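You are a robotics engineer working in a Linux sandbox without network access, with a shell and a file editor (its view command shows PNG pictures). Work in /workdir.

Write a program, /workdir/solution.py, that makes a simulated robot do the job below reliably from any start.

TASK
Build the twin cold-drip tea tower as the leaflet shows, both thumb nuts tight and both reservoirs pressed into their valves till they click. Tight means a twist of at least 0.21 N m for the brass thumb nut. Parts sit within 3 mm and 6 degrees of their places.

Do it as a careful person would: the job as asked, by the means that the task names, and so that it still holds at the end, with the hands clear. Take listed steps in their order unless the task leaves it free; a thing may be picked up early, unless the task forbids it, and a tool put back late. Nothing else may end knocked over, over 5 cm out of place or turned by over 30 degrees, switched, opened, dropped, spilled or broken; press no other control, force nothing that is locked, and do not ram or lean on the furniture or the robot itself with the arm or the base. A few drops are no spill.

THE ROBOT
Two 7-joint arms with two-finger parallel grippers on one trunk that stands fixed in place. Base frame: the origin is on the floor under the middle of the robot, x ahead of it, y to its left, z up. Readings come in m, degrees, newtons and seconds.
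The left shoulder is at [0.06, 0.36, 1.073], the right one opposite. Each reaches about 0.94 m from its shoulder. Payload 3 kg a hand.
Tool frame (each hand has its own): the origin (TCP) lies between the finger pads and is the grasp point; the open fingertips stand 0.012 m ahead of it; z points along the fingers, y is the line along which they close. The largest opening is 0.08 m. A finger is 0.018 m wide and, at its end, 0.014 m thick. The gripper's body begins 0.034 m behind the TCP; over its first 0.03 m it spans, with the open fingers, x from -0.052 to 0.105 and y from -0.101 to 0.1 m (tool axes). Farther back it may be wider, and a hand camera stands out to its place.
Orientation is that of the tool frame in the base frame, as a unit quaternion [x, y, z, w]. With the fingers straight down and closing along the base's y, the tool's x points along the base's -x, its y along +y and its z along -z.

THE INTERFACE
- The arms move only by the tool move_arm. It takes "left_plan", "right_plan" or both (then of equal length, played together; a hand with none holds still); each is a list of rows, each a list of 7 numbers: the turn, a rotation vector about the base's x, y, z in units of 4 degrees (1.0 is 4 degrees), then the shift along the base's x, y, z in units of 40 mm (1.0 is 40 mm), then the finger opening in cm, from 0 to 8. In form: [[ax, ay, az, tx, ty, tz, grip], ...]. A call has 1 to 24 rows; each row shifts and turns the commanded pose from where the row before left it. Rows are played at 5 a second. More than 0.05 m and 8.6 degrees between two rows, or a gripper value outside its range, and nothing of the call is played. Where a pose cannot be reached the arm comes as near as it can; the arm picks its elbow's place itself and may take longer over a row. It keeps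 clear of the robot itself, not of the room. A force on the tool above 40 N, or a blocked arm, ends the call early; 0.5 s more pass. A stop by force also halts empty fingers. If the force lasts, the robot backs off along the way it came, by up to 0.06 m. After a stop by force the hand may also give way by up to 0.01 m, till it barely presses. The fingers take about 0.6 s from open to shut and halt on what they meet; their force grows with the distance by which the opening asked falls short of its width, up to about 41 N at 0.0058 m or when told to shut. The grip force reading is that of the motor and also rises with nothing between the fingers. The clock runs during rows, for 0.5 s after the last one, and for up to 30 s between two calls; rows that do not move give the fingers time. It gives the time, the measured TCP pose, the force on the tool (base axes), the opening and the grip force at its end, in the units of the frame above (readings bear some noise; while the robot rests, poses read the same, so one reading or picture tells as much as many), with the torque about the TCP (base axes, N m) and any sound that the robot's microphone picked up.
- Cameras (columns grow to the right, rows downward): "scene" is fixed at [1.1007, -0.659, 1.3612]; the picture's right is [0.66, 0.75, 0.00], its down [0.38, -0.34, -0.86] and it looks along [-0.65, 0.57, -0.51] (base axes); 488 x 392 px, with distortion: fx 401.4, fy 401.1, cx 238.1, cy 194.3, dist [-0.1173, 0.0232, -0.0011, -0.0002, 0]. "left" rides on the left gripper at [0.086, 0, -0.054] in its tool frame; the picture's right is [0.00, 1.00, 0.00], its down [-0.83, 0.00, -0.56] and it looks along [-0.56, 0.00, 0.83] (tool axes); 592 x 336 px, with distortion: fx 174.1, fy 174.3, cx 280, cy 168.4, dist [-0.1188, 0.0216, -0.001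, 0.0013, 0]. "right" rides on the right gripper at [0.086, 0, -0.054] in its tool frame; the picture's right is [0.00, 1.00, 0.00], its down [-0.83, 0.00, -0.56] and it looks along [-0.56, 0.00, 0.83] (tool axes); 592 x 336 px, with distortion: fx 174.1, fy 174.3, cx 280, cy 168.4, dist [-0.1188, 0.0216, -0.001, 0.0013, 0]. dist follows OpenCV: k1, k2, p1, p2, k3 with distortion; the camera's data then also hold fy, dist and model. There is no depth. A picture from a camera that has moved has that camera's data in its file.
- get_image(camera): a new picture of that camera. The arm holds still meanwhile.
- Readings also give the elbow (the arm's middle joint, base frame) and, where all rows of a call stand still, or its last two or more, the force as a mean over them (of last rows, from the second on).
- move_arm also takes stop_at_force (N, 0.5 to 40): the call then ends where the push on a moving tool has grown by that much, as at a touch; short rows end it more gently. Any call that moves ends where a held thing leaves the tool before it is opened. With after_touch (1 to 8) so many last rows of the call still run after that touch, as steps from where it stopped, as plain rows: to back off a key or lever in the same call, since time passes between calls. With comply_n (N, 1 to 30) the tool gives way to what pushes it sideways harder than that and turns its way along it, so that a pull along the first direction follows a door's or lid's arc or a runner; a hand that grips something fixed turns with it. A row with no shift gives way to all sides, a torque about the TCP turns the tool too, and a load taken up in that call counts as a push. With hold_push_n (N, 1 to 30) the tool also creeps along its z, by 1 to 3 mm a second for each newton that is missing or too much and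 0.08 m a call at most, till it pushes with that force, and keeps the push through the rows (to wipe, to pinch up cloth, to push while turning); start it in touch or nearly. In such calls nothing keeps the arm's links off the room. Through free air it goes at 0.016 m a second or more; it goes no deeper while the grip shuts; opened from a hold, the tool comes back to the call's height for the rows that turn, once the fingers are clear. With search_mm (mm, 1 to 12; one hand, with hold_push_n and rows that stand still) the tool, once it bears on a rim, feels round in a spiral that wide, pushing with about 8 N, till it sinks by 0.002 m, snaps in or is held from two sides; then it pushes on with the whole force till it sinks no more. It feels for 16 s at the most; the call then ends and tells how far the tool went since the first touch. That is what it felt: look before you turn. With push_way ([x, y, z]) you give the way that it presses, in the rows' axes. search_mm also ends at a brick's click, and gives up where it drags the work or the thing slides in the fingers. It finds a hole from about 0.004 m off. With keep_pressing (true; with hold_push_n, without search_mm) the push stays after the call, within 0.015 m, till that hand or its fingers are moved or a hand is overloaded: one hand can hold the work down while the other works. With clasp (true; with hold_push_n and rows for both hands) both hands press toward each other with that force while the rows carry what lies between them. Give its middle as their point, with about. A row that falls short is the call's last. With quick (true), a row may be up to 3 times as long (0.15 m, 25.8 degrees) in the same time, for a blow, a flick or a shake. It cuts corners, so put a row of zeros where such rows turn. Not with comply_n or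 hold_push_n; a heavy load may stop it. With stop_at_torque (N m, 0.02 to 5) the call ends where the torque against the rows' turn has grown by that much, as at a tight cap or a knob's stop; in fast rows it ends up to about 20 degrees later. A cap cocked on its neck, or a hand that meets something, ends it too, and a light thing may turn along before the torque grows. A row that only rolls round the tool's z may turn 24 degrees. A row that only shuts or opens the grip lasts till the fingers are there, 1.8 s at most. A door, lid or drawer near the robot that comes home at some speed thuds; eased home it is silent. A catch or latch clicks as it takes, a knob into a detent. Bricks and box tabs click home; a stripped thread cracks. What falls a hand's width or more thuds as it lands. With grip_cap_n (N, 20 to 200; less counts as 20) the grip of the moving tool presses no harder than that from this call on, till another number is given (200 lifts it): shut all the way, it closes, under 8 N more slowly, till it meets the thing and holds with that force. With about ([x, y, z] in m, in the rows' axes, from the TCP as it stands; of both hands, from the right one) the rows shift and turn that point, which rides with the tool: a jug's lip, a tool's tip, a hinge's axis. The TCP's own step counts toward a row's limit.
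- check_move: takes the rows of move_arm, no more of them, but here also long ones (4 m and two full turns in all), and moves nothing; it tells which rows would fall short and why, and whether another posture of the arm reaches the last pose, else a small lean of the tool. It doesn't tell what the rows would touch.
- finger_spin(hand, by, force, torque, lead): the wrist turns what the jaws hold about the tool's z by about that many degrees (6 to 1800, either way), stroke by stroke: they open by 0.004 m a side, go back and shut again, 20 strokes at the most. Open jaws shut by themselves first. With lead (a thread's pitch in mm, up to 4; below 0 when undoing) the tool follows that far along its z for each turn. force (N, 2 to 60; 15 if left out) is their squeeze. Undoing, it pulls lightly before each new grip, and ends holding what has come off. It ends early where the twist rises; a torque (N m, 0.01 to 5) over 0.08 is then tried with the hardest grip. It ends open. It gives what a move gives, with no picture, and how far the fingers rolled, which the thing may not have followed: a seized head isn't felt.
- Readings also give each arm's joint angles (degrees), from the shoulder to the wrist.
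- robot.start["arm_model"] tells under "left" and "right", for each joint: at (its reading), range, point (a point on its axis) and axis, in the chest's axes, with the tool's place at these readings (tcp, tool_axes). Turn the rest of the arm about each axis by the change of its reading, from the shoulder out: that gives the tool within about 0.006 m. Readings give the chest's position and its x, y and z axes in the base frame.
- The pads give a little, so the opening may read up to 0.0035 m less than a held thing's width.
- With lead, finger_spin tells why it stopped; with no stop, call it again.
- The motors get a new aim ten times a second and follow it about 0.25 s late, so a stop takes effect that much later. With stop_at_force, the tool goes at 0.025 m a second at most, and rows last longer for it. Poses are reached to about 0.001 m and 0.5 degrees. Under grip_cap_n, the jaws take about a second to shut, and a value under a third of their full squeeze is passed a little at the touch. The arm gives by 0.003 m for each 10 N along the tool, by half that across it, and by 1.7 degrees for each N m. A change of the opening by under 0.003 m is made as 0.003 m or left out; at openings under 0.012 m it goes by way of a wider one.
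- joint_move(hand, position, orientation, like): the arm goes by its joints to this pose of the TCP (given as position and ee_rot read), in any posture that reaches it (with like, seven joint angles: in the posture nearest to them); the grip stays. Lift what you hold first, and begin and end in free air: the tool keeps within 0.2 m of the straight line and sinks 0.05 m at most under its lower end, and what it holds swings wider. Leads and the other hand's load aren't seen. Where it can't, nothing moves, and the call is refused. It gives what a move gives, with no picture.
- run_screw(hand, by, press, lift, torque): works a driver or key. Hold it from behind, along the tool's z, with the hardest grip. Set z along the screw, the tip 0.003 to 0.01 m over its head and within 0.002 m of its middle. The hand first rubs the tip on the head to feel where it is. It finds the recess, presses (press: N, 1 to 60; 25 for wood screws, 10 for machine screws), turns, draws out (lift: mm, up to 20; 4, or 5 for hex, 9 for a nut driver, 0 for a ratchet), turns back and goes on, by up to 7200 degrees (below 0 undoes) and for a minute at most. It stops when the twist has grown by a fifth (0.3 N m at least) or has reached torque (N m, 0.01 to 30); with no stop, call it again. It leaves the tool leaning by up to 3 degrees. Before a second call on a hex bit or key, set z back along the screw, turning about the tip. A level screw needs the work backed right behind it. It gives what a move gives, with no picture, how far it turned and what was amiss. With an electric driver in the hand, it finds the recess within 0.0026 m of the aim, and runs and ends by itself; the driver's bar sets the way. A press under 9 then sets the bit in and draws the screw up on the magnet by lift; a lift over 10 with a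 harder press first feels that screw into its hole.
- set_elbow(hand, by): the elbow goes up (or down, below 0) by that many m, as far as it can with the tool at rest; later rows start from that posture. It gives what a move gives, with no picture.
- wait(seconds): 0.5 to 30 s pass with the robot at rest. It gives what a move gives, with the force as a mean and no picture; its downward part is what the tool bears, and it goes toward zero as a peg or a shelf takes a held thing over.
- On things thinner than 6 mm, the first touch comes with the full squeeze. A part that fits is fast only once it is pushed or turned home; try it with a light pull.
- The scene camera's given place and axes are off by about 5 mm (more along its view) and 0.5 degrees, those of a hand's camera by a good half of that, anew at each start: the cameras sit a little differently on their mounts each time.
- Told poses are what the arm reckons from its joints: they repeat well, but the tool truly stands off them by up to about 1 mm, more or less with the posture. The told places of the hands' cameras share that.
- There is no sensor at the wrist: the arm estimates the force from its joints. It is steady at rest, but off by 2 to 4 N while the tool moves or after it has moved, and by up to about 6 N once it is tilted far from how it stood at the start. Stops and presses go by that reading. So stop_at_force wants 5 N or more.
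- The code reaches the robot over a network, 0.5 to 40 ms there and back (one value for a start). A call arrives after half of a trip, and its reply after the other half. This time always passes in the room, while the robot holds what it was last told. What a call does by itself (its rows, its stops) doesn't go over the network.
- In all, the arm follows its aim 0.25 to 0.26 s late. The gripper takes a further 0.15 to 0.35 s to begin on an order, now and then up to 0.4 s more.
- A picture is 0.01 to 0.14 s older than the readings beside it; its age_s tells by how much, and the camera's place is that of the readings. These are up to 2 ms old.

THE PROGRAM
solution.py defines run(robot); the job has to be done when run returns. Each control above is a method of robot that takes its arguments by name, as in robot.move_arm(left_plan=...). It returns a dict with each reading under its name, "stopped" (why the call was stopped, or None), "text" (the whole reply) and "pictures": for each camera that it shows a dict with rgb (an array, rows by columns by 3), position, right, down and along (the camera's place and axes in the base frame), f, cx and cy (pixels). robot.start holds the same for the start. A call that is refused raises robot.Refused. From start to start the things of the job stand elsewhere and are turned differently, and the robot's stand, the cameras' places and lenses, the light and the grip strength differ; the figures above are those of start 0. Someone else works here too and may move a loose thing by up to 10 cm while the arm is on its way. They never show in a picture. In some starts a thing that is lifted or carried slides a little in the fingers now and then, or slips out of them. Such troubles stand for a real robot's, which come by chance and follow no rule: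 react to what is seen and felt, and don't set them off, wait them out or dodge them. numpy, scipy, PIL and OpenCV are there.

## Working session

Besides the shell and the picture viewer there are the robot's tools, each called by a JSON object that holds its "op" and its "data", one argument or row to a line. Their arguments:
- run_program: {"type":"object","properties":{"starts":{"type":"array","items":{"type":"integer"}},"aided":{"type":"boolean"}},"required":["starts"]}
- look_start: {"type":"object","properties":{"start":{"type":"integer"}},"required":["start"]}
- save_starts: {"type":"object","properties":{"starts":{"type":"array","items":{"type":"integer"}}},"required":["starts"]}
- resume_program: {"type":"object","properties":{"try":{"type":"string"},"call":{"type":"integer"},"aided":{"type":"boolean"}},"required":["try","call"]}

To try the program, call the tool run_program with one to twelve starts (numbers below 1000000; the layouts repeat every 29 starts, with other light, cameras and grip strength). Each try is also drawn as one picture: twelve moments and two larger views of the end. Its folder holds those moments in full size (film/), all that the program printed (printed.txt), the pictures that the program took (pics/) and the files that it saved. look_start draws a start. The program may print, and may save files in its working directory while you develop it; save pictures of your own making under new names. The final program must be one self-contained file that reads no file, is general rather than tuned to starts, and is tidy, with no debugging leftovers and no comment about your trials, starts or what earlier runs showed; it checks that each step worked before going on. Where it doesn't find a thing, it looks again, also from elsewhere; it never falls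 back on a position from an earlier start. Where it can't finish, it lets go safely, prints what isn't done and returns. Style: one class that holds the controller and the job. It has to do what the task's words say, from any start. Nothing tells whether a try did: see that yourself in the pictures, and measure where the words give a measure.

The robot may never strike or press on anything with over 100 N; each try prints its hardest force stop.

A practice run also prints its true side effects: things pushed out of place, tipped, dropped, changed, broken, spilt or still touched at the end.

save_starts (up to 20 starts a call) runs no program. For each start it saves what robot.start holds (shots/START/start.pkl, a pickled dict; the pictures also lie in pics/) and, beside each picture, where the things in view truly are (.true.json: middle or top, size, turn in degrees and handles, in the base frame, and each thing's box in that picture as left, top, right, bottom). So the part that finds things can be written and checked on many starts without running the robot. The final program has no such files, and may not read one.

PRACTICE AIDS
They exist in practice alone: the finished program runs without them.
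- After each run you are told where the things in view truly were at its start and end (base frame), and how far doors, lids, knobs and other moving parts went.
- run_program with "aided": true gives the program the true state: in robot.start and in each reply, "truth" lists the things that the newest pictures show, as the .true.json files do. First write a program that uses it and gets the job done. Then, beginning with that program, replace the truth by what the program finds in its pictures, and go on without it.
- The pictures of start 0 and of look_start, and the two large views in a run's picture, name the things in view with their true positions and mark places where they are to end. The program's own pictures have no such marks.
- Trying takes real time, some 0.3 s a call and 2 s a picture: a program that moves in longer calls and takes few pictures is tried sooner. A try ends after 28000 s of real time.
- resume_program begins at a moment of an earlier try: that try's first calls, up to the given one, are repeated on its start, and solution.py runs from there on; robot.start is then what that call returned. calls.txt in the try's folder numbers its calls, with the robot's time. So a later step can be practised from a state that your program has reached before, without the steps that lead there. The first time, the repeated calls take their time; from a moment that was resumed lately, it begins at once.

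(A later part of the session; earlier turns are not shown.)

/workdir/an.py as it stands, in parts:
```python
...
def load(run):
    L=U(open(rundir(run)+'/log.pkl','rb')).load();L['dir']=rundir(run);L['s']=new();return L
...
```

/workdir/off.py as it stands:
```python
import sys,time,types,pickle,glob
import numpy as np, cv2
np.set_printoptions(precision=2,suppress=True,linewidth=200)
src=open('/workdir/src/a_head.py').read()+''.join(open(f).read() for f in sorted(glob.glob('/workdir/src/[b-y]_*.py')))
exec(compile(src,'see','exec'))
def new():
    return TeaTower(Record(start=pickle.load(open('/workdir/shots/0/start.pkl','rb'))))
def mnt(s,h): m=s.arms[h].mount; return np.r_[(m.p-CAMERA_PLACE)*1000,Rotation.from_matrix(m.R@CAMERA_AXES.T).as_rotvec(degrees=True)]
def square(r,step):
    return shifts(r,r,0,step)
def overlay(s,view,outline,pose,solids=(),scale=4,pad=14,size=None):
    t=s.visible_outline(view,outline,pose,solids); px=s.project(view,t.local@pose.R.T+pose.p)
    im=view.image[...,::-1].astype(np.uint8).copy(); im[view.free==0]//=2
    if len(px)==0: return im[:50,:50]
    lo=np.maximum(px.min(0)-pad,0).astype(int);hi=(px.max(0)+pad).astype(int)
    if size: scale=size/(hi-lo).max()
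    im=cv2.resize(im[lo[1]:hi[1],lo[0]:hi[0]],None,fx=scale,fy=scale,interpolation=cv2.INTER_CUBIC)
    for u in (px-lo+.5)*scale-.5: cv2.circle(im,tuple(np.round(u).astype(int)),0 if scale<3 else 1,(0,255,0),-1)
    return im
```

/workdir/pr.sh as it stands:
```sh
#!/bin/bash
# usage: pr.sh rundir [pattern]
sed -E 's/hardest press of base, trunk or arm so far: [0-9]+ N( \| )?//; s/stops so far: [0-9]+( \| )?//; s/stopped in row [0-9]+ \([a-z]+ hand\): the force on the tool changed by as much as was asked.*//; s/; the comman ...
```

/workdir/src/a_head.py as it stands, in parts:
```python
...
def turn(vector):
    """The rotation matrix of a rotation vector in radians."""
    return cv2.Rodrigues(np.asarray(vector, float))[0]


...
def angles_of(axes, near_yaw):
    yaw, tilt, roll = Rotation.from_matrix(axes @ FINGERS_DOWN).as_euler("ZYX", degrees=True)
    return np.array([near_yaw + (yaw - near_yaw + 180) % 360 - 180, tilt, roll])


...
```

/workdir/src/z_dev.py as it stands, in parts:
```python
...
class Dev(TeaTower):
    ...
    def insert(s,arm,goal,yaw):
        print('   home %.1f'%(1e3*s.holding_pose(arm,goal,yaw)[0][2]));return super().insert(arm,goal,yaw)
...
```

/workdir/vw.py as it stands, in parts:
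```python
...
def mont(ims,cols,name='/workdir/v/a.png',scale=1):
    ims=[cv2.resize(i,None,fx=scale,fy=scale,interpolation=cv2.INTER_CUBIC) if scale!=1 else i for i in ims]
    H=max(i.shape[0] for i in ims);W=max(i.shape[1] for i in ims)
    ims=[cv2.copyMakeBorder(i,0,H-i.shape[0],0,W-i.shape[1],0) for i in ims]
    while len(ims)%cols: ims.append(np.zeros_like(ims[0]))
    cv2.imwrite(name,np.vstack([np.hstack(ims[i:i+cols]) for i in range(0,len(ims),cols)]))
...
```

```bash
cd /workdir; export OMP_NUM_THREADS=1; ./pr.sh 021_start39 'TAKE|Setback|!|#[0-9]+ (move|set|finger)|misplaced|home|TOUCH|While'; echo; ./pr.sh 021_start32 'TAKE|Setback|!|#[0-9]+ (move|set|finger)|home|TOUCH|While' | cut -c1-170
```

```text
TAKE #35 t45 real119 beaker left [ 408. -108.  807.] tilt -8 along 0 aside 0 roll 0 yaws -53 -47 gap 16.4 
  !TRUTH #39 valve [0.808, 0.137, 0.77] tilt 0 off 296
   #55 move_arm: the left forearm leant on something, up to 16 N | stopped in row 3 (left hand): the arm was blocked (forearm on something outside)
Setback: a move ended early (stopped in row 3 (left hand): the arm was blocked (forearm on something outside)).
   #56 move_arm: the left forearm leant on something, up to 5 N | 
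   home 800.8
   lower #62 806.8->788.8 at 801.0 TOUCH F [1.2, 2.8, 2.3] M [-0.33, 0.16, -0.07] w55.5
TAKE #82 t120 real291 beaker left [ 409. -108.  807.] tilt -8 along 0 aside 0 roll 0 yaws -53 -47 gap 16.3 
  !TRUTH #88 beaker [0.367, -0.077, 0.773] tilt 0 off 52
Setback: the beaker is not where it was.
TAKE #106 t163 real367 beaker left [368. -77. 806.] tilt 0 along 0 aside 0 roll 0 yaws -75 -35 gap 20.0 
   home 819.8
   #129 move_arm: the left forearm leant on something, up to 24 N | 
   lower #129 827.8->807.8 at 822.7 TOUCH F [1.1, -0.5, 0.0] M [0.09, 0.23, 0.08] w55.5
   #130 move_arm: the left forearm leant on something, up to 12 N | 
   #131 move_arm: the left forearm leant on something, up to 11 N | 
     misplaced    #133 p [635.4   9.1 827.4] d [ 0.2 -0.1  0.4] [-0.02 -0.   -0.  ] q0.74 n205
TAKE #133 t217 real485 beaker right [ 796. -110.  806.] tilt -24 along 0 aside 0 roll 0 yaws 35 217 gap 19.7 
   !SLID #154 [-2.  -0.2 -4. ] tilt 1.2 w55.1 true-belief [-0.3 -0.3  2.6] tilt 0
   home 822.5
   lower #158 830.5->810.5 at 824.8 TOUCH F [-0.8, 0.5, 1.1] M [0.39, 0.25, 0.11] w55.1
     misplaced    #162 p [548.9   7.8 828.1] d [-0.6  0.1  1.1] [-0.01  0.02  0.  ] q0.52 n163
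TAKE #162 t260 real580 shelf left [648. 277. 767.] tilt 0 along 25 aside 0 roll 0 yaws -2 1 gap 4.5 
   home 866.1
   lower #194 984.1->872.1 at 978.9 TOUCH F [0.5, -0.5, 2.4] M [0.07, -0.06, 0.09] w52.1
   #195 move_arm: the left tool went since the first touch: [-0.0003, -0.0064, -0.0167] | stopped in row 2 (left hand): it sank and bears again, or is held from two sides
   !SLID #196 [27.1  0.3 -3.5] tilt 3.9 w52.1 true-belief [ 2.1 -1.   1. ] tilt 4
   lower #198 963.1->939.1 at 962.4 TOUCH F [4.2, -3.6, 0.7] M [-0.2, 0.16, 0.18] w52.1
   #199 move_arm: the left tool went since the first touch: [0.0, 0.0002, -0.0798] | 
   !SLID #200 [26.5 -0.1 -4.8] tilt 2.1 w52.1 true-belief [ 1.3 -0.6  0.9] tilt 2
   lower #202 883.1->859.1 at 881.4 TOUCH F [-1.0, -1.3, 1.2] M [0.05, -0.08, 0.26] w52.1
   #203 move_arm: the left tool went since the first touch: [-0.0007, -0.0006, -0.0031] | stopped in row 2 (left hand): it sank and bears again, or is held from two sides
   !SLID #204 [28.   0.  -7.3] tilt 1.8 w52.1 true-belief [ 0.  -1.4  3.2] tilt 0
   lower #206 865.7->850.4 at 865.0 TOUCH F [3.1, -1.5, 0.7] M [0.02, 0.32, 0.17] w52.1
     misplaced    #210 p [592.2   7.3 866. ] d [-0.2 -1.3 -0.5] [-0.   -0.01 -0.21] q0.30 n74
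     misplaced    #219 p [591.    6.7 866.7] d [-1.4 -1.9  0.2] [-0.   -0.03 -0.33] q0.43 n396
     misplaced    #219 p [590.6   3.8 867. ] d [-1.8 -4.8  0.5] [ 0.01 -0.06 -0.23] q0.88 n812
TAKE #219 t371 real901 shelf left [591.   4. 867.] tilt 0 along 25 aside 0 roll 0 yaws 1 1 gap 18.3 
Setback: the shelf is not where it was.
TAKE #242 t391 real960 shelf left [519. 395. 755.] tilt 10 along 25 aside -11 roll 12 yaws -36 1 gap 3.2 
  !TRUTH #246 shelf [0.588, 0.004, 0.859] tilt 0 off 378
Setback: the shelf is not where it was.
TAKE #264 t434 real1048 shelf left [524. 394. 755.] tilt 10 along 25 aside -11 roll 12 yaws -36 1 gap 2.9 
Setback: the shelf is not where it was.
TAKE #286 t476 real1141 shelf left [515. 388. 765.] tilt 10 along 15 aside -11 roll 8 yaws -33 1 gap 5.7 
Setback: the shelf is not where it was.
TAKE #308 t519 real1228 shelf left [511. 387. 768.] tilt 10 along 15 aside -5 roll 8 yaws -33 1 gap 4.9 
Setback: the shelf is not where it was.
TAKE #331 t562 real1320 shelf left [494. 357. 757.] tilt 0 along 35 aside 5 roll -4 yaws -156 1 gap 13.4 
   #333 move_arm: the left forearm leant on something, up to 32 N | stopped in row 17 (left hand): the arm was blocked (forearm on something outside)
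Setback: a move ended early (stopped in row 17 (left hand): the arm was blocked (forearm on something outside)).
   #336 move_arm: the left forearm leant on something, up to 60 N | stopped in row 7 (left hand): the arm was blocked
Setback: a move ended early (stopped in row 7 (left hand): the arm was blocked).
   #337 move_arm: the left forearm leant on something, up to 5 N | 
TAKE #351 t603 real1416 shelf left [500. 364. 755.] tilt 0 along 35 aside 5 roll -4 yaws -157 1 gap 6.3 
Setback: the shelf is not where it was.
TAKE #374 t651 real1525 shelf left [496. 348. 757.] tilt 0 along 35 aside 0 roll 0 yaws -151 1 gap 15.9 
Setback: the shelf is not where it was.
   #383 move_arm: the left forearm leant on something, up to 56 N | stopped in row 7 (left hand): the arm was blocked
Setback: a move ended early (stopped in row 7 (left hand): the arm was blocked).
   #384 move_arm: the left forearm leant on something, up to 58 N | stopped in row 2 (left hand): the arm was blocked (forearm on something outside)

TAKE #35 t44 real122 beaker right [ 391. -177.  806.] tilt 24 along 0 aside 0 roll 0 yaws 41 33 gap 17.8 
   home 822.7
   lower #56 830.7->810.7 at 823.7 TOUCH F [1.4, -0.4, 1.5] M [0.1, -0.03, 0.0] w55.4
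TAKE #60 t97 real219 beaker left [874.  63. 805.] tilt -32 along 0 aside 0 roll 0 yaws -44 -41 gap 15.4 
   home 820.9
   lower #84 828.9->808.9 at 821.7 TOUCH F [3.7, 2.1, 1.7] M [-0.15, 0.24, -0.21] w55.5
TAKE #88 t136 real319 shelf left [674. 182. 767.] tilt 0 along 25 aside 0 roll 0 yaws 2 -5 gap 5.0 
  !TRUTH #103 shelf [0.514, 0.007, 1.027] tilt 5 off 6
   !SLID #103 [25.9  0.2  5.1] tilt 4.7 w51.8 true-belief [ 0.  -2.1  1.1] tilt 5
  !TRUTH #107 shelf [0.724, -0.004, 1.026] tilt 5 off 2
  !TRUTH #111 shelf [0.651, -0.116, 1.027] tilt 5 off 2
  !TRUTH #115 shelf [0.5, -0.152, 1.026] tilt 5 off 2
   home 869.5
   lower #125 987.5->875.5 at 981.9 TOUCH F [3.3, 0.4, -0.1] M [-0.2, 0.31, -0.13] w51.8
   #126 move_arm: the left tool went since the first touch: [0.0001, 0.0005, -0.0003] | stopped in row 2 (left hand): it sank and bears again, or is held from two sides
  !TRUTH #127 shelf [0.605, -0.081, 0.973] tilt 5 off 3
   !SLID #127 [25.7  0.2  2.7] tilt 4.5 w51.8 true-belief [-0.3 -2.   0.6] tilt 5
   lower #129 982.7->958.7 at 981.6 TOUCH F [3.0, 1.2, 2.6] M [-0.09, 0.2, -0.06] w51.8
   #130 move_arm: the left tool went since the first touch: [0.0, -0.0001, -0.0002] | stopped in row 2 (left hand): it sank and bears again, or is held from two sides
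   !SLID #131 [25.3  0.2  0.4] tilt 4.6 w51.8 true-belief [-0.2 -1.8  0.7] tilt 5
   lower #133 982.6->958.6 at 981.4 TOUCH F [2.8, 1.4, 1.5] M [-0.22, 0.32, -0.11] w51.8
   #134 move_arm: the left tool went since the first touch: [-0.0017, -0.0003, -0.0771]
   !SLID #135 [24.4  0.2 -1.7] tilt 3.8 w51.8 true-belief [ 0.9 -1.4  0.9] tilt 4
   lower #139 881.3->856.6 at 870.4 TOUCH F [2.8, 0.0, 0.4] M [-0.02, 0.13, 0.05] w51.8
TAKE #143 t234 real572 brew glass left [602.  45. 832.] tilt 0 along 0 aside 0 roll 0 yaws -54 -41 gap 20.0 
   #156 move_arm: stopped in row 5 (left hand): the held thing left the tool
Setback: a move ended early (stopped in row 5 (left hand): the held thing left the tool).
While putting it back: the brew glass slipped out of the fingers.
TAKE #174 t270 real664 brew glass right [602.  46. 833.] tilt 0 along 0 aside 0 roll 0 yaws 41 29 gap 19.1 
   !SLID #192 [-0.9 -0.  -6.4] tilt 0.3 w53.6 true-belief [-0.9 -0.6  0.5] tilt 0
   home 916.6
   lower #198 921.6->904.6 at 917.6 TOUCH F [0.9, -0.9, 0.2] M [0.2, -0.11, 0.05] w53.6
TAKE #202 t325 real786 brew glass right [697.  37. 832.] tilt 0 along 0 aside 0 roll 0 yaws 40 29 gap 19.8 
   home 915.8
   lower #226 920.8->903.8 at 917.3 TOUCH F [-0.2, 0.0, 1.5] M [0.23, -0.3, 0.23] w53.7
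TAKE #230 t361 real893 reservoir right [ 804. -130.  821.] tilt 24 along 0 aside 0 roll 0 yaws -79 116 gap 13.3 spot [699.  37. 843.]
   home 836.8
   lower #249 856.8->832.8 at 836.6 TOUCH F [1.9, 0.8, 0.7] M [-0.11, -0.05, 0.06] w54.0
TAKE #251 t407 real999 nut right [ 884. -154.  757.] tilt -32 along 0 aside 0 roll 0 yaws 58 136 gap 3.1 spot [ 400. -180.  757.]
   home 758.8
   lower #270 764.8->746.8 at 759.5 TOUCH F [0.3, 0.0, 2.4] M [0.01, -0.23, 0.12] w29.1
TAKE #272 t441 real1072 filter right [ 707. -222.  804.] tilt 0 along 0 aside 0 roll 0 yaws 40 29 gap 5.0 
   home 938.0
   lower #298 944.0->926.0 at 938.1 TOUCH F [-0.3, 0.2, 1.2] M [0.08, -0.26, -0.08] w10.8
TAKE #302 t483 real1174 filter right [ 562. -189.  804.] tilt 0 along 0 aside 0 roll 0 yaws 55 29 gap 5.0 
   !SLID #317 [ 0.3 -0.   4.7] tilt 0.3 w10.6 true-belief [ 0.7 -0.7 -0.5] tilt 0
   home 940.7
   lower #327 946.7->928.7 at 940.8 TOUCH F [0.2, -0.4, 1.2] M [0.06, -0.29, 0.04] w10.6
TAKE #331 t521 real1272 spacer left [800. -25. 832.] tilt -16 along 0 aside 0 roll 0 yaws -3 -35 gap 7.7 
   home 963.2
   lower #360 969.2->951.2 at 964.6 TOUCH F [3.6, 2.0, 1.6] M [-0.32, 0.34, -0.18] w17.5
TAKE #364 t569 real1403 spacer left [884. -14. 831.] tilt -40 along -4 aside 0 roll 0 yaws -16 -45 gap 9.9 
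   !SLID #384 [-0.1  0.3  4.4] tilt 0.5 w17.3 true-belief [-1.3 -1.5  3.2] tilt 1
   home 962.3
   lower #390 1065.3->968.3 at 1039.7 TOUCH F [3.0, 3.7, -1.4] M [-0.27, 0.45, -0.25] w17.2
   #391 move_arm: the left tool went since the first touch: [-0.0019, 0.002, -0.076] | stopped in row 2 (left hand): it sank and bears again, or is held from two sides
   !SLID #392 [1.8 0.5 2.8] tilt 2.9 w17.0 true-belief [-2.  -1.9  3.6] tilt 0
   lower #394 964.5->950.3 at 964.1 TOUCH F [2.2, 1.7, 1.5] M [-0.03, 0.2, -0.31] w17.0
TAKE #398 t621 real1571 shelf left [671. 268. 768.] tilt -20 along -95 aside -11 roll 8 yaws 2 -5 gap 3.1 
  !TRUTH #414 shelf [0.616, 0.013, 1.02] tilt 11 off 17
   !SLID #414 [-85.6   1.4  45.2] tilt 11.1 w51.7 true-belief [-0.2 -3.   6.3] tilt 11
  !TRUTH #419 shelf [0.835, -0.019, 1.01] tilt 14 off 14
   !SLID #419 [-80.1   1.4  52.9] tilt 15.2 w51.7 true-belief [-1.3 -4.1  5.2] tilt 14
  !TRUTH #423 shelf [0.8, -0.166, 1.011] tilt 14 off 6
   !SLID #423 [-75.1   1.3  60. ] tilt 17.5 w51.7 true-belief [-7.4 -3.3 -2.2] tilt 14
  !TRUTH #427 shelf [0.591, -0.144, 1.012] tilt 14 off 7
   !SLID #431 [-73.    1.3  63. ] tilt 1.6 w51.7 true-belief [-8.9 -3.3 -4.5] tilt 3
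  !TRUTH #433 shelf [0.607, -0.085, 1.014] tilt 5 off 11
   home 979.9
   lower #435 1014.9->990.9 at 1011.7 TOUCH F [3.8, 1.2, 1.9] M [-0.23, 0.52, -0.13] w51.7
   #436 move_arm: the left tool went since the first touch: [-0.0048, -0.0029, -0.016] | stopped in row 2 (left hand): it sank and bears again, or is held from two sides
   !SLID #437 [-77.    1.3  57.2] tilt 6.5 w51.8 true-belief [ 0.5 -3.6  7.4] tilt 4
   lower #439 996.2->972.2 at 995.4 TOUCH F [1.5, 2.5, -0.5] M [-0.25, 0.28, -0.4] w51.6
   #440 move_arm: the left tool went since the first touch: [-0.0007, -0.0007, -0.0088] | stopped in row 2 (left hand): it sank and bears again, or is held from two sides
  !TRUTH #441 shelf [0.602, -0.09, 0.985] tilt 7 off 10
   lower #443 987.4->964.2 at 986.5 TOUCH F [3.3, 3.8, 2.9] M [-0.39, 0.39, -0.31] w51.6
   #444 move_arm: the left tool went since the first touch: [-0.0001, -0.0002, -0.0011] | stopped in row 2 (left hand): it sank and bears again, or is held from two sides
  !TRUTH #445 shelf [0.602, -0.086, 0.985] tilt 7 off 10
   !SLID #445 [-84.9   1.2  50.5] tilt 7.0 w51.6 true-belief [ 0.7 -3.   1.1] tilt 7
   lower #447 986.4->965.2 at 985.7 TOUCH F [-0.3, 0.9, 1.1] M [-0.29, 0.36, -0.24] w51.6
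   #448 move_arm: the left tool went since the first touch: [-0.0004, -0.0005, -0.0009] | stopped in row 2 (left hand): it sank and bears again, or is held from two sides
   !SLID #449 [-94.6   0.5  43.2] tilt 7.8 w51.6 true-belief [ 6.2 -2.8 -1.5] tilt 7
   lower #451 985.7->967.1 at 985.0 TOUCH F [2.4, 0.2, -2.5] M [-0.12, 0.29, -0.14] w51.6
   #452 move_arm: the left tool went since the first touch: [0.0007, 0.0006, -0.0031]
   !SLID #453 [-92.6   1.4  37.8] tilt 0.2 w51.7 true-belief [ 2.2 -4.  -3.1] tilt 4
Setback: the shelf does not go in.
   !SLID #459 [-93.6   1.4  36. ] tilt 5.1 w51.6 true-belief [ 4.2 -3.2  4.5] tilt 1
   home 756.3
   lower #461 762.3->744.3 at 769.6 TOUCH F [0.3, 1.1, 2.8] M [-0.01, 0.23, -0.01] w51.6
   #462 move_arm: the left tool went since the first touch: [0.0001, 0.0013, -0.0025]
  !TRUTH #463 shelf [0.67, 0.258, 0.766] tilt 6 off 6
   !SLID #463 [-89.    1.4  43.9] tilt 2.4 w51.6 true-belief [-0.9 -3.3 -4.2] tilt 6
   lower #465 768.0->748.9 at 765.2 TOUCH F [0.3, 1.9, 3.5] M [-0.26, 0.21, -0.2] w51.6
   #466 move_arm: the left tool went since the first touch: [-0.0008, -0.0026, -0.0023]
  !TRUTH #467 shelf [0.668, 0.268, 0.763] tilt 7 off 4
   !SLID #467 [-94.1   1.4  33.8] tilt 3.2 w51.7 true-belief [ 6.3 -2.9  8.2] tilt 7
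   lower #469 764.0->743.1 at 762.9 TOUCH F [1.7, 4.1, 3.7] M [-0.38, 0.15, -0.23] w51.6
   #470 move_arm: the left tool went since the first touch: [-0.0007, 0.0021, -0.0011]
  !TRUTH #471 shelf [0.669, 0.267, 0.761] tilt 6 off 7
   lower #473 762.7->743.1 at 761.8 TOUCH F [2.3, 3.3, 3.3] M [-0.34, 0.36, -0.23] w51.7
   #474 move_arm: the left tool went since the first touch: [-0.0003, 0.0036, -0.0006]
  !TRUTH #475 shelf [0.67, 0.269, 0.758] tilt 5 off 9
   !SLID #475 [-95.5   1.4  31.1] tilt 1.0 w51.7 true-belief [ 6.2 -3.4  9.1] tilt 5
   lower #477 762.2->741.5 at 761.7 TOUCH F [2.6, 2.6, 3.8] M [-0.35, 0.34, -0.07] w51.7
   #478 move_arm: the left tool went since the first touch: [-0.0006, 0.0031, -0.0003]
  !TRUTH #479 shelf [0.67, 0.27, 0.757] tilt 4 off 11
While putting it back: the shelf does not go in.
   lower #481 762.3->754.0 at 761.5 TOUCH F [3.0, 2.8, 5.1] M [-0.33, 0.33, -0.21] w51.7
   #486 move_arm: the left forearm leant on something, up to 21 N | stopped in row 6 (left hand): the arm was blocked (forearm on something outside)
Setback: a move ended early (stopped in row 6 (left hand): the arm was blocked (forearm on something outside)).
   #487 move_arm: the left forearm leant on something, up to 34 N | 
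   #488 move_arm: the left forearm leant on something, up to 75 N | stopped in row 2 (left hand): the arm was blocked (forearm on something outside)
Setback: a move ended early (stopped in row 2 (left hand): the arm was blocked (forearm on something outside)).
  !TRUTH #491 shelf [0.669, 0.264, 0.757] tilt 4 off 365
TAKE #504 t848 real2326 shelf left [667. 264. 770.] tilt 10 along -95 aside -11 roll 8 yaws -1 -7 gap 5.7 
  !TRUTH #515 shelf [0.669, 0.255, 0.757] tilt 4 off 11
  !TRUTH #519 shelf [0.62, 0.011, 1.002] tilt 17 off 33
   !SLID #519 [-95.8  -1.7 -15.5] tilt 8.0 w51.6 true-belief [-0.2  2.  34.4] tilt 17
  !TRUTH #521 shelf [0.795, 0.012, 0.999] tilt 18 off 36
   !SLID #521 [-94.9  -2.6 -16.6] tilt 7.8 w51.6 true-belief [-1.4  2.5 37.5] tilt 18
  !TRUTH #523 shelf [0.724, -0.096, 0.999] tilt 19 off 37
  !TRUTH #525 shelf [0.602, -0.148, 1.003] tilt 17 off 34
   !SLID #525 [-91.1  -3.  -16.7] tilt 4.9 w51.6 true-belief [-5.8  2.8 34. ] tilt 17
  !TRUTH #528 shelf [0.601, -0.093, 0.996] tilt 15 off 30
  !TRUTH #530 shelf [0.605, -0.09, 0.984] tilt 11 off 23
   !SLID #530 [-83.3  -2.8  -8.9] tilt 12.6 w54.0 true-belief [-15.4 -13.   10.1] tilt 11
   home 1002.7
   lower #534 1013.7->990.7 at 1009.9 TOUCH F [0.4, -3.0, 0.2] M [-0.38, 0.17, -0.76] w54.0
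   #535 move_arm: the left tool went since the first touch: [0.0016, 0.0009, -0.0001] | 
  !TRUTH #536 shelf [0.617, -0.096, 0.978] tilt 13 off 19
   !SLID #536 [-81.8  -2.1  -7.1] tilt 0.5 w52.7 true-belief [-14.7  -7.5 -14.3] tilt 13
   lower #538 1010.9->991.0 at 1009.5 TOUCH F [2.1, 0.3, -0.1] M [-0.43, 0.38, -0.59] w54.1
   #539 move_arm: the left tool went since the first touch: [0.0009, -0.0085, -0.0272] | stopped in row 2 (left hand): it sank and bears again, or is held from two sides
  !TRUTH #540 shelf [0.621, -0.101, 0.964] tilt 13 off 30
   !SLID #540 [-79.2  -1.   -7.3] tilt 3.1 w53.1 true-belief [-11.7 -11.  -26.7] tilt 13
Setback: the shelf found nothing to rest on.
  !TRUTH #548 shelf [0.681, 0.266, 0.777] tilt 13 off 16
   !SLID #548 [-84.6  -1.  -11. ] tilt 16.0 w51.3 true-belief [-12.6  -0.7   1.8] tilt 13
   home 763.6
   lower #550 769.6->751.6 at 767.5 TOUCH F [0.1, 0.3, 1.6] M [-0.12, 0.15, 0.0] w51.3
   #551 move_arm: the left tool went since the first touch: [0.0001, 0.0024, -0.0005] | 
  !TRUTH #552 shelf [0.678, 0.265, 0.757] tilt 4 off 12
   !SLID #552 [-94.5  -1.   -9.7] tilt 2.4 w51.3 true-belief [-1.7 -1.3  0.5] tilt 4
   lower #554 768.2->757.7 at 766.9 TOUCH F [2.4, 2.5, 2.7] M [-0.23, 0.05, -0.03] w51.3
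   #559 move_arm: the left forearm leant on something, up to 38 N | stopped in row 9 (left hand): the arm was blocked (forearm on something outside)
Setback: a move ended early (stopped in row 9 (left hand): the arm was blocked (forearm on something outside)).
   #560 move_arm: the left forearm leant on something, up to 46 N | stopped in row 1 (left hand): the arm was blocked (forearm on something outside)
Setback: a move ended early (stopped in row 1 (left hand): the arm was blocked (forearm on something outside)).
TAKE #577 t985 real2707 shelf left [668. 267. 765.] tilt 20 along -95 aside -11 roll 12 yaws 1 -6 gap 3.1 
   lower #585 795.2->765.2 at 765.5 TOUCH F [1.2, 0.8, 2.8] M [-0.16, 0.13, -0.04] w80.0
Setback: the fingers closed on 0 mm instead of a shelf.
TAKE #605 t1028 real2787 shelf left [673. 274. 769.] tilt 10 along 95 aside -11 roll 8 yaws -3 -186 gap 2.1 
  !TRUTH #621 shelf [0.764, -0.192, 0.996] tilt 26 off 41
   !SLID #621 [89.8  2.  26.7] tilt 12.3 w51.9 true-belief [-12.1   0.7  29.9] tilt 26
  !TRUTH #625 shelf [0.54, -0.172, 0.998] tilt 26 off 31
   !SLID #625 [87.7  1.4 32.5] tilt 10.2 w51.9 true-belief [-9.2  1.4 23. ] tilt 26
  !TRUTH #629 shelf [0.554, -0.012, 0.997] tilt 26 off 26
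   !SLID #629 [88.9  0.6 41.1] tilt 3.6 w51.9 true-belief [-9.2  3.  15.2] tilt 26
  !TRUTH #633 shelf [0.778, -0.033, 0.996] tilt 27 off 18
   !SLID #633 [89.2  0.6 39.9] tilt 3.1 w51.9 true-belief [-8.9  2.4 17. ] tilt 27
  !TRUTH #637 shelf [0.603, -0.08, 1.023] tilt 14 off 3
   !SLID #637 [90.9  0.6 40.5] tilt 13.1 w51.8 true-belief [0.  1.8 1.6] tilt 14
   !SLID #639 [91.   0.5 40.4] tilt 1.6 w51.8 true-belief [-0.4  1.7  0.9] tilt 3
   home 971.2
   lower #643 982.2->959.2 at 973.8 TOUCH F [2.1, 3.8, 4.9] M [-0.34, 0.15, -0.16] w51.8
```

```bash
cd /workdir; export OMP_NUM_THREADS=1; cat > t_blk.py <<'E'
from an import *
for run in sys.argv[1:]:
    L=load(run);C=L['calls'];print(run)
    for k,c in enumerate(C):
        if c[3]['stopped'] and 'blocked' in c[3]['stopped']:
            h='left' if 'left' in c[3]['stopped'] else 'right'
            for d in C[k-1:k+1]:
                r=d[3];print('  ',d[0],d[1],'p',r[h+'_position'],angles_of(Rotation.from_quat(r[h+'_ee_rot']).as_matrix(),0).round(),'elbow',r[h+'_elbow'],'j',r[h+'_joint angles'],'B' if d is c else '')
E
python t_blk.py 021_start30 021_start36 021_start39 021_start32
```

```text
021_start30
   288 move_arm p [0.7701, -0.0327, 0.8679] [-29. -16.   0.] elbow [0.3348, 0.227, 1.1882] j [23.6, 54.9, 7.7, 69.5, -9.0, 40.0, 4.2] 
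   289 move_arm p [0.7721, -0.0318, 0.8454] [-29. -17.  -0.] elbow [0.3399, 0.225, 1.1751] j [23.7, 57.3, 7.4, 68.5, -9.1, 38.1, 4.3] B
021_start36
   220 move_arm p [0.7398, 0.1454, 1.0799] [ 0. -0. -0.] elbow [0.261, 0.1971, 1.2721] j [-125.5, -43.4, 122.7, 72.4, 35.7, 81.9, 0.8] 
   221 move_arm p [0.4988, 0.152, 1.0679] [-0. -1.  1.] elbow [0.135, 0.4451, 1.3789] j [-88.4, 23.0, 118.9, 130.2, -23.7, 63.1, 43.3] B
   221 move_arm p [0.4988, 0.152, 1.0679] [-0. -1.  1.] elbow [0.135, 0.4451, 1.3789] j [-88.4, 23.0, 118.9, 130.2, -23.7, 63.1, 43.3] 
   222 move_arm p [0.4966, 0.1503, 1.0788] [-0. -1.  1.] elbow [0.1261, 0.437, 1.383] j [-92.2, 21.6, 123.0, 129.4, -21.6, 64.3, 42.0] B
   223 move_arm p [0.4965, 0.1502, 1.0788] [-0. -1.  1.] elbow [0.1261, 0.437, 1.383] j [-92.1, 21.6, 122.9, 129.4, -21.6, 64.3, 41.9] 
   224 move_arm p [0.4841, 0.1498, 1.0767] [-1. -1.  2.] elbow [0.1172, 0.4379, 1.3848] j [-96.5, 21.8, 127.7, 131.5, -21.2, 63.9, 42.1] B
   224 move_arm p [0.4841, 0.1498, 1.0767] [-1. -1.  2.] elbow [0.1172, 0.4379, 1.3848] j [-96.5, 21.8, 127.7, 131.5, -21.2, 63.9, 42.1] 
   225 move_arm p [0.4825, 0.1584, 1.0807] [-1. -1.  2.] elbow [0.1082, 0.4371, 1.387] j [-101.2, 21.8, 131.5, 132.1, -20.3, 64.2, 40.5] B
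021_start39
   53 move_arm p [0.6345, 0.0077, 0.851] [-48.  -7.   0.] elbow [0.306, 0.2881, 1.2751] j [8.9, 38.0, 24.0, 103.9, -21.3, 35.2, -3.5] 
   55 move_arm p [0.6348, 0.0086, 0.8402] [-47.  -8.   0.] elbow [0.3099, 0.286, 1.2699] j [9.4, 39.1, 23.2, 103.7, -21.8, 34.1, -2.8] B
   332 move_arm p [0.8094, 0.1841, 1.0598] [ 0.  0. -0.] elbow [0.3589, 0.333, 1.203] j [-6.1, 55.9, 45.9, 44.6, -36.4, 89.8, 24.5] 
   333 move_arm p [0.5553, 0.2951, 1.047] [-116.    0.   -2.] elbow [0.1572, 0.532, 1.3331] j [-84.7, 37.9, 102.5, 125.6, -39.7, 71.9, -78.9] B
   335 move_arm p [0.4693, 0.3694, 1.1807] [ 0. -0.  0.] elbow [0.0099, 0.508, 1.3599] j [-128.7, 38.3, 139.7, 128.7, -23.9, 83.0, 20.8] 
   336 move_arm p [0.3517, 0.2078, 1.0946] [ 0. -0.  1.] elbow [0.02, 0.5511, 1.335] j [-114.5, 48.5, 148.2, 151.2, -24.7, 74.5, 50.6] B
   382 move_arm p [0.469, 0.3706, 1.181] [0. 0. 0.] elbow [0.0062, 0.4931, 1.3658] j [-132.9, 36.2, 142.3, 128.8, -21.3, 82.1, 18.6] 
   383 move_arm p [0.3543, 0.2102, 1.0956] [ 0. -0.  0.] elbow [0.019, 0.552, 1.334] j [-114.9, 48.6, 147.9, 151.0, -24.6, 74.6, 49.9] B
   383 move_arm p [0.3543, 0.2102, 1.0956] [ 0. -0.  0.] elbow [0.019, 0.552, 1.334] j [-114.9, 48.6, 147.9, 151.0, -24.6, 74.6, 49.9] 
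   384 move_arm p [0.361, 0.2187, 1.0979] [0. 0. 1.] elbow [0.018, 0.55, 1.335] j [-115.7, 48.3, 147.5, 150.2, -25.0, 75.3, 48.4] B
021_start32
   485 move_arm p [0.5734, 0.2677, 1.0801] [ -2. -26.   0.] elbow [0.0679, 0.401, 1.397] j [37.6, -16.3, -27.2, 141.7, -23.4, 29.2, 25.9] 
   486 move_arm p [0.4304, 0.2003, 1.0681] [ -2. -13.   0.] elbow [-0.003, 0.4409, 1.3831] j [40.1, -32.0, -14.9, 152.6, -17.8, 48.5, 35.7] B
   487 move_arm p [0.432, 0.1981, 1.0794] [ -2. -12.   0.] elbow [-0.0059, 0.4428, 1.382] j [40.2, -32.7, -14.5, 151.3, -17.2, 50.5, 35.4] 
   488 move_arm p [0.4107, 0.1897, 1.0728] [ -1. -10.   1.] elbow [-0.015, 0.435, 1.382] j [37.4, -33.3, -9.4, 152.4, -12.9, 52.7, 35.0] B
   558 move_arm p [0.573, 0.2661, 1.0807] [1. 9. 4.] elbow [0.146, 0.3421, 1.3881] j [30.5, 1.0, -19.8, 114.1, -1.3, 75.0, 11.9] 
   559 move_arm p [0.3149, 0.1463, 1.0589] [ 1. -0.  1.] elbow [-0.0358, 0.4509, 1.372] j [42.2, -38.5, -1.9, 156.1, -2.0, 62.8, 42.8] B
   559 move_arm p [0.3149, 0.1463, 1.0589] [ 1. -0.  1.] elbow [-0.0358, 0.4509, 1.372] j [42.2, -38.5, -1.9, 156.1, -2.0, 62.8, 42.8] 
   560 move_arm p [0.3153, 0.1467, 1.0704] [1. 0. 1.] elbow [-0.0449, 0.444, 1.3711] j [39.3, -38.9, 0.8, 154.7, -0.1, 65.0, 41.1] B
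```

```bash
cd /workdir; export OMP_NUM_THREADS=1; cat > fk.py <<'E'
from an import *
ST=pickle.load(open('/workdir/shots/0/start.pkl','rb'))
def fk(h,q,ST=ST):
    M=ST['arm_model'][h];R=np.eye(3);t=np.array(ST['chest position'],float);P=[];A=[]
    for at,p,a,x in zip(M['at'],M['point'],M['axis'],q):
        p=np.array(p);P.append(R@p+t);A.append(R@np.array(a));r=turn(np.array(a)*np.radians(x-at));t=t+R@(p-r@p);R=R@r
    return np.array(P),np.array(A),R@np.array(M['tcp'])+t,R
if __name__=='__main__':
    print(ST['arm_model'])
    for q,rod in (([23.7, 57.3, 7.4, 68.5, -9.1, 38.1, 4.3],(0.622,-0.066,0.99)),([9.4, 39.1, 23.2, 103.7, -21.8, 34.1, -2.8],(0.479,0.007,0.99))):
        P,A,t,R=fk('left',q);print(P.round(3),A,t.round(3))
        d=np.array(rod)-P[5];print('rod in link5: along forearm',(d@A[4]*1000).round(),'j6 axis',(d@A[5]*1000).round(),'third',(d@np.cross(A[4],A[5])*1000).round())
E
python fk.py; python - <<'E'
import sys;sys.path.insert(0,'/workdir')
from an import *
L=load('021_start36')
for c in L['calls']:
    if c[0]>60 and 'left_plan' in c[2]: r=c[3];print(c[0],np.round(r['left_position'],2),np.round(r['left_elbow'],2),np.round(r['left_joint angles']))
E
```

```text
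{'left': {'at': [13.01, 2.18, 6.86, 117.38, -0.39, 60.41, 19.97], 'range': [[-164.0, 164.0], [-99.0, 99.0], [-164.0, 164.0], [6.0, 174.0], [-164.0, 164.0], [-33.0, 179.0], [-209.0, 119.0]], 'point': [[0.06, 0.36, 0.0], [0.06, 0.36, 0.0], [0.0717, 0.3573, 0.3158], [0.1493, 0.3293, 0.3127], [0.5015, 0.2015, 0.195], [0.5015, 0.2015, 0.195], [0.5843, 0.1714, 0.0881]], 'axis': [[0.0, 0.0, -1.0], [0.2251, 0.9743, 0.0], [-0.0371, 0.0086, -0.9993], [0.3397, 0.9405, -0.0045], [-0.8174, 0.2976, 0.4932], [0.3428, 0.9394, 0.0013], [-0.0011, -0.001, 1.0]], 'slides': [False, False, False, False, False, False, False], 'tcp': [0.5844, 0.1715, -0.0119], 'tool_axes': [[-1.0, 0.0014, -0.0011], [0.0014, 1.0, 0.001], [0.0011, 0.001, -1.0]]}, 'right': {'at': [5.48, -20.76, 5.34, 143.06, 2.21, 57.63, 9.27], 'range': [[-164.0, 164.0], [-99.0, 99.0], [-164.0, 164.0], [6.0, 174.0], [-164.0, 164.0], [-33.0, 179.0], [-209.0, 119.0]], 'point': [[0.06, -0.36, 0.0], [0.06, -0.36, 0.0], [-0.0515, -0.3707, 0.2955], [0.0242, -0.3557, 0.3246], [0.3874, -0.2931, 0.1887], [0.3874, -0.2931, 0.1887], [0.4742, -0.2789, 0.0817]], 'axis': [[0.0, 0.0, 1.0], [-0.0955, 0.9954, 0.0], [-0.3528, -0.0339, 0.9351], [-0.1818, 0.9828, -0.033], [0.8336, 0.1362, -0.5352], [-0.1615, 0.9869, -0.0005], [0.0002, -0.0004, -1.0]], 'slides': [False, False, False, False, False, False, False], 'tcp': [0.4742, -0.279, -0.0183], 'tool_axes': [[-1.0, -0.0005, -0.0002], [-0.0005, 1.0, -0.0004], [0.0002, -0.0004, -1.0]]}}
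[[ 0.06  0.36  1.07]
 [ 0.06  0.36  1.07]
 [ 0.3   0.25  1.24]
 [ 0.34  0.23  1.18]
 [ 0.65  0.04  1.02]
 [ 0.65  0.04  1.02]
 [ 0.75 -0.02  0.94]] [[ 0.    0.   -1.  ]
 [ 0.4   0.92  0.  ]
 [-0.77  0.34 -0.54]
 [ 0.46  0.88 -0.11]
 [-0.69  0.43  0.58]
 [ 0.54  0.84  0.02]
 [-0.25  0.14  0.96]] [ 0.77 -0.03  0.85]
rod in link5: along forearm -44.0 j6 axis -108.0 third 2.0
[[0.06 0.36 1.07]
 [0.06 0.36 1.07]
 [0.26 0.33 1.32]
 [0.31 0.29 1.27]
 [0.55 0.09 1.03]
 [0.55 0.09 1.03]
 [0.63 0.02 0.94]] [[ 0.    0.   -1.  ]
 [ 0.16  0.99  0.  ]
 [-0.62  0.1  -0.78]
 [ 0.45  0.86 -0.25]
 [-0.47  0.47  0.75]
 [ 0.7   0.71 -0.  ]
 [-0.09  0.09  0.99]] [0.64 0.01 0.84]
rod in link5: along forearm -36.0 j6 axis -110.0 third 27.0
70 [0.38 0.19 1.06] [-0.07  0.32  1.37] [ -1. -37.  28. 152.  18.  63.  14.]
73 [0.49 0.19 1.06] [0.05 0.32 1.4 ] [ -9. -16.  30. 136.   9.  58.  15.]
76 [0.6  0.19 1.06] [0.16 0.34 1.38] [-11.   4.  30. 115.  -2.  61.  19.]
79 [0.71 0.18 1.06] [0.26 0.35 1.33] [ -9.  25.  29.  89. -13.  69.  22.]
82 [0.81 0.19 1.06] [0.35 0.32 1.21] [  2.  51.  24.  46. -19.  86.  19.]
85 [0.47 0.37 1.18] [-0.    0.3   1.39] [-24. -29.  18. 130.   9.  78. -10.]
102 [0.31 0.15 1.06] [-0.14  0.3   1.32] [ -2. -51.  39. 155.  31.  71.  13.]
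105 [0.42 0.15 1.06] [-0.03  0.27  1.38] [-17. -30.  44. 142.  23.  63.  12.]
108 [0.53 0.15 1.06] [0.1  0.31 1.39] [-28.  -8.  51. 126.   7.  59.  20.]
111 [0.64 0.15 1.06] [0.23 0.37 1.35] [-26.  19.  51. 103. -16.  66.  31.]
114 [0.74 0.14 1.06] [0.31 0.36 1.29] [-12.  38.  43.  75. -26.  76.  30.]
117 [0.74 0.15 1.08] [0.31 0.35 1.29] [-12.  38.  43.  73. -25.  79.  30.]
119 [0.34 0.16 1.06] [-0.12  0.27  1.33] [-10. -48.  41. 153.  31.  70.   8.]
122 [0.45 0.16 1.06] [-0.    0.26  1.38] [-24. -28.  48. 139.  22.  62.  10.]
125 [0.56 0.16 1.06] [0.13 0.32 1.39] [-34.  -2.  56. 121.   2.  60.  20.]
128 [0.67 0.16 1.06] [0.25 0.38 1.34] [-25.  25.  51.  97. -21.  68.  31.]
131 [0.77 0.16 1.06] [0.33 0.35 1.26] [-10.  44.  42.  66. -29.  80.  28.]
134 [0.77 0.16 1.08] [0.33 0.35 1.26] [ -9.  44.  42.  63. -28.  83.  28.]
136 [0.38 0.19 1.06] [-0.09  0.26  1.35] [-18. -43.  42. 150.  30.  68.   4.]
139 [0.49 0.19 1.06] [0.03 0.27 1.38] [-32. -22.  51. 135.  20.  61.   6.]
142 [0.6  0.18 1.06] [0.17 0.36 1.38] [-39.   8.  59. 115.  -7.  61.  23.]
145 [0.71 0.19 1.06] [0.28 0.39 1.31] [-24.  32.  50.  88. -26.  72.  30.]
148 [0.81 0.19 1.06] [0.36 0.33 1.21] [ -5.  54.  41.  45. -32.  88.  23.]
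151 [0.81 0.19 1.08] [0.35 0.33 1.21] [ -4.  54.  40.  43. -31.  91.  22.]
153 [0.31 0.15 1.06] [-0.15  0.27  1.3 ] [ -9. -55.  44. 154.  36.  75.   9.]
156 [0.42 0.14 1.06] [-0.04  0.24  1.36] [-25. -35.  51. 141.  30.  66.   7.]
159 [0.53 0.15 1.06] [0.09 0.28 1.39] [-44. -12.  66. 125.  13.  60.  15.]
162 [0.64 0.15 1.06] [0.24 0.39 1.35] [-35.  24.  63. 103. -24.  67.  35.]
165 [0.74 0.15 1.06] [0.32 0.37 1.28] [-17.  41.  52.  75. -32.  78.  33.]
168 [0.74 0.15 1.08] [0.31 0.37 1.28] [-16.  41.  52.  73. -31.  81.  32.]
170 [0.34 0.16 1.06] [-0.13  0.25  1.31] [-15. -52.  45. 152.  36.  73.   5.]
173 [0.45 0.16 1.06] [-0.01  0.24  1.37] [-32. -32.  54. 138.  29.  64.   4.]
176 [0.56 0.16 1.06] [0.12 0.31 1.39] [-56.  -4.  77. 121.   4.  60.  19.]
179 [0.67 0.16 1.06] [0.26 0.4  1.33] [-32.  28.  60.  97. -26.  69.  34.]
182 [0.77 0.16 1.06] [0.33 0.36 1.25] [-13.  46.  49.  64. -33.  82.  30.]
185 [0.77 0.16 1.08] [0.33 0.36 1.25] [-13.  47.  51.  62. -34.  85.  30.]
187 [0.38 0.19 1.06] [-0.09  0.23  1.33] [-24. -48.  47. 149.  35.  71.  -1.]
190 [0.49 0.19 1.06] [0.03 0.24 1.37] [-41. -27.  58. 134.  26.  63.   2.]
193 [0.6  0.19 1.06] [0.18 0.39 1.38] [-53.  13.  74. 115. -14.  62.  28.]
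196 [0.71 0.18 1.06] [0.28 0.41 1.31] [-29.  35.  58.  88. -30.  73.  32.]
199 [0.81 0.19 1.06] [0.36 0.33 1.2 ] [ -6.  56.  46.  44. -37.  90.  24.]
202 [0.81 0.19 1.08] [0.36 0.33 1.21] [ -6.  55.  46.  43. -36.  92.  24.]
204 [0.31 0.14 1.06] [-0.16  0.25  1.29] [-12. -58.  46. 154.  39.  77.   7.]
207 [0.42 0.15 1.06] [-0.05  0.23  1.35] [-29. -38.  54. 141.  33.  67.   4.]
210 [0.53 0.15 1.06] [0.08 0.25 1.38] [-53. -18.  74. 125.  19.  62.  10.]
213 [0.64 0.15 1.06] [0.17 0.21 1.34] [-102.  -26.  114.  103.   26.   68.    3.]
216 [0.74 0.15 1.06] [0.26 0.19 1.27] [-125.  -44.  123.   75.   36.   80.    0.]
219 [0.74 0.14 1.08] [0.26 0.2  1.27] [-126.  -43.  123.   72.   36.   82.    1.]
221 [0.5  0.15 1.07] [0.14 0.45 1.38] [-88.  23. 119. 130. -24.  63.  43.]
222 [0.5  0.15 1.08] [0.13 0.44 1.38] [-92.  22. 123. 129. -22.  64.  42.]
224 [0.48 0.15 1.08] [0.12 0.44 1.38] [-96.  22. 128. 132. -21.  64.  42.]
225 [0.48 0.16 1.08] [0.11 0.44 1.39] [-101.   22.  132.  132.  -20.   64.   40.]
```

View /workdir/runs/021_start39/film.png

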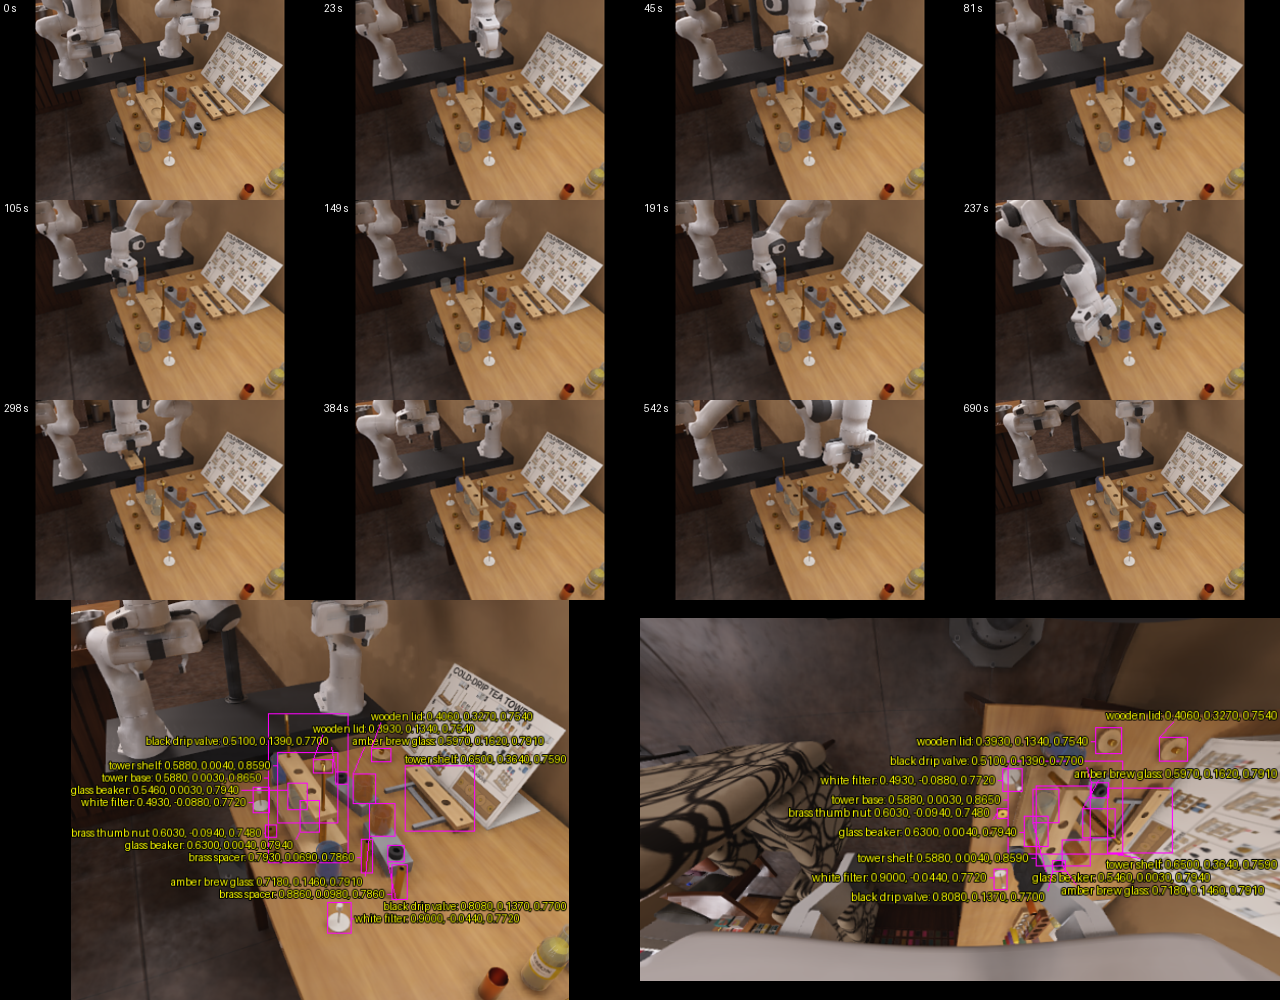

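```bash
cd /workdir; ls runs/021_start39/film; python - <<'E'
import cv2,glob
from vw import mont
F=sorted(glob.glob('/workdir/runs/021_start39/film/*.png'))
mont([cv2.imread(F[i])[:260,:330] for i in (0,4,6,7)],2,scale=1.8)
E
```

```text
00_0s.png
01_23s.png
02_45s.png
03_81s.png
04_105s.png
05_149s.png
06_191s.png
07_237s.png
08_298s.png
09_384s.png
10_542s.png
11_690s.png
```

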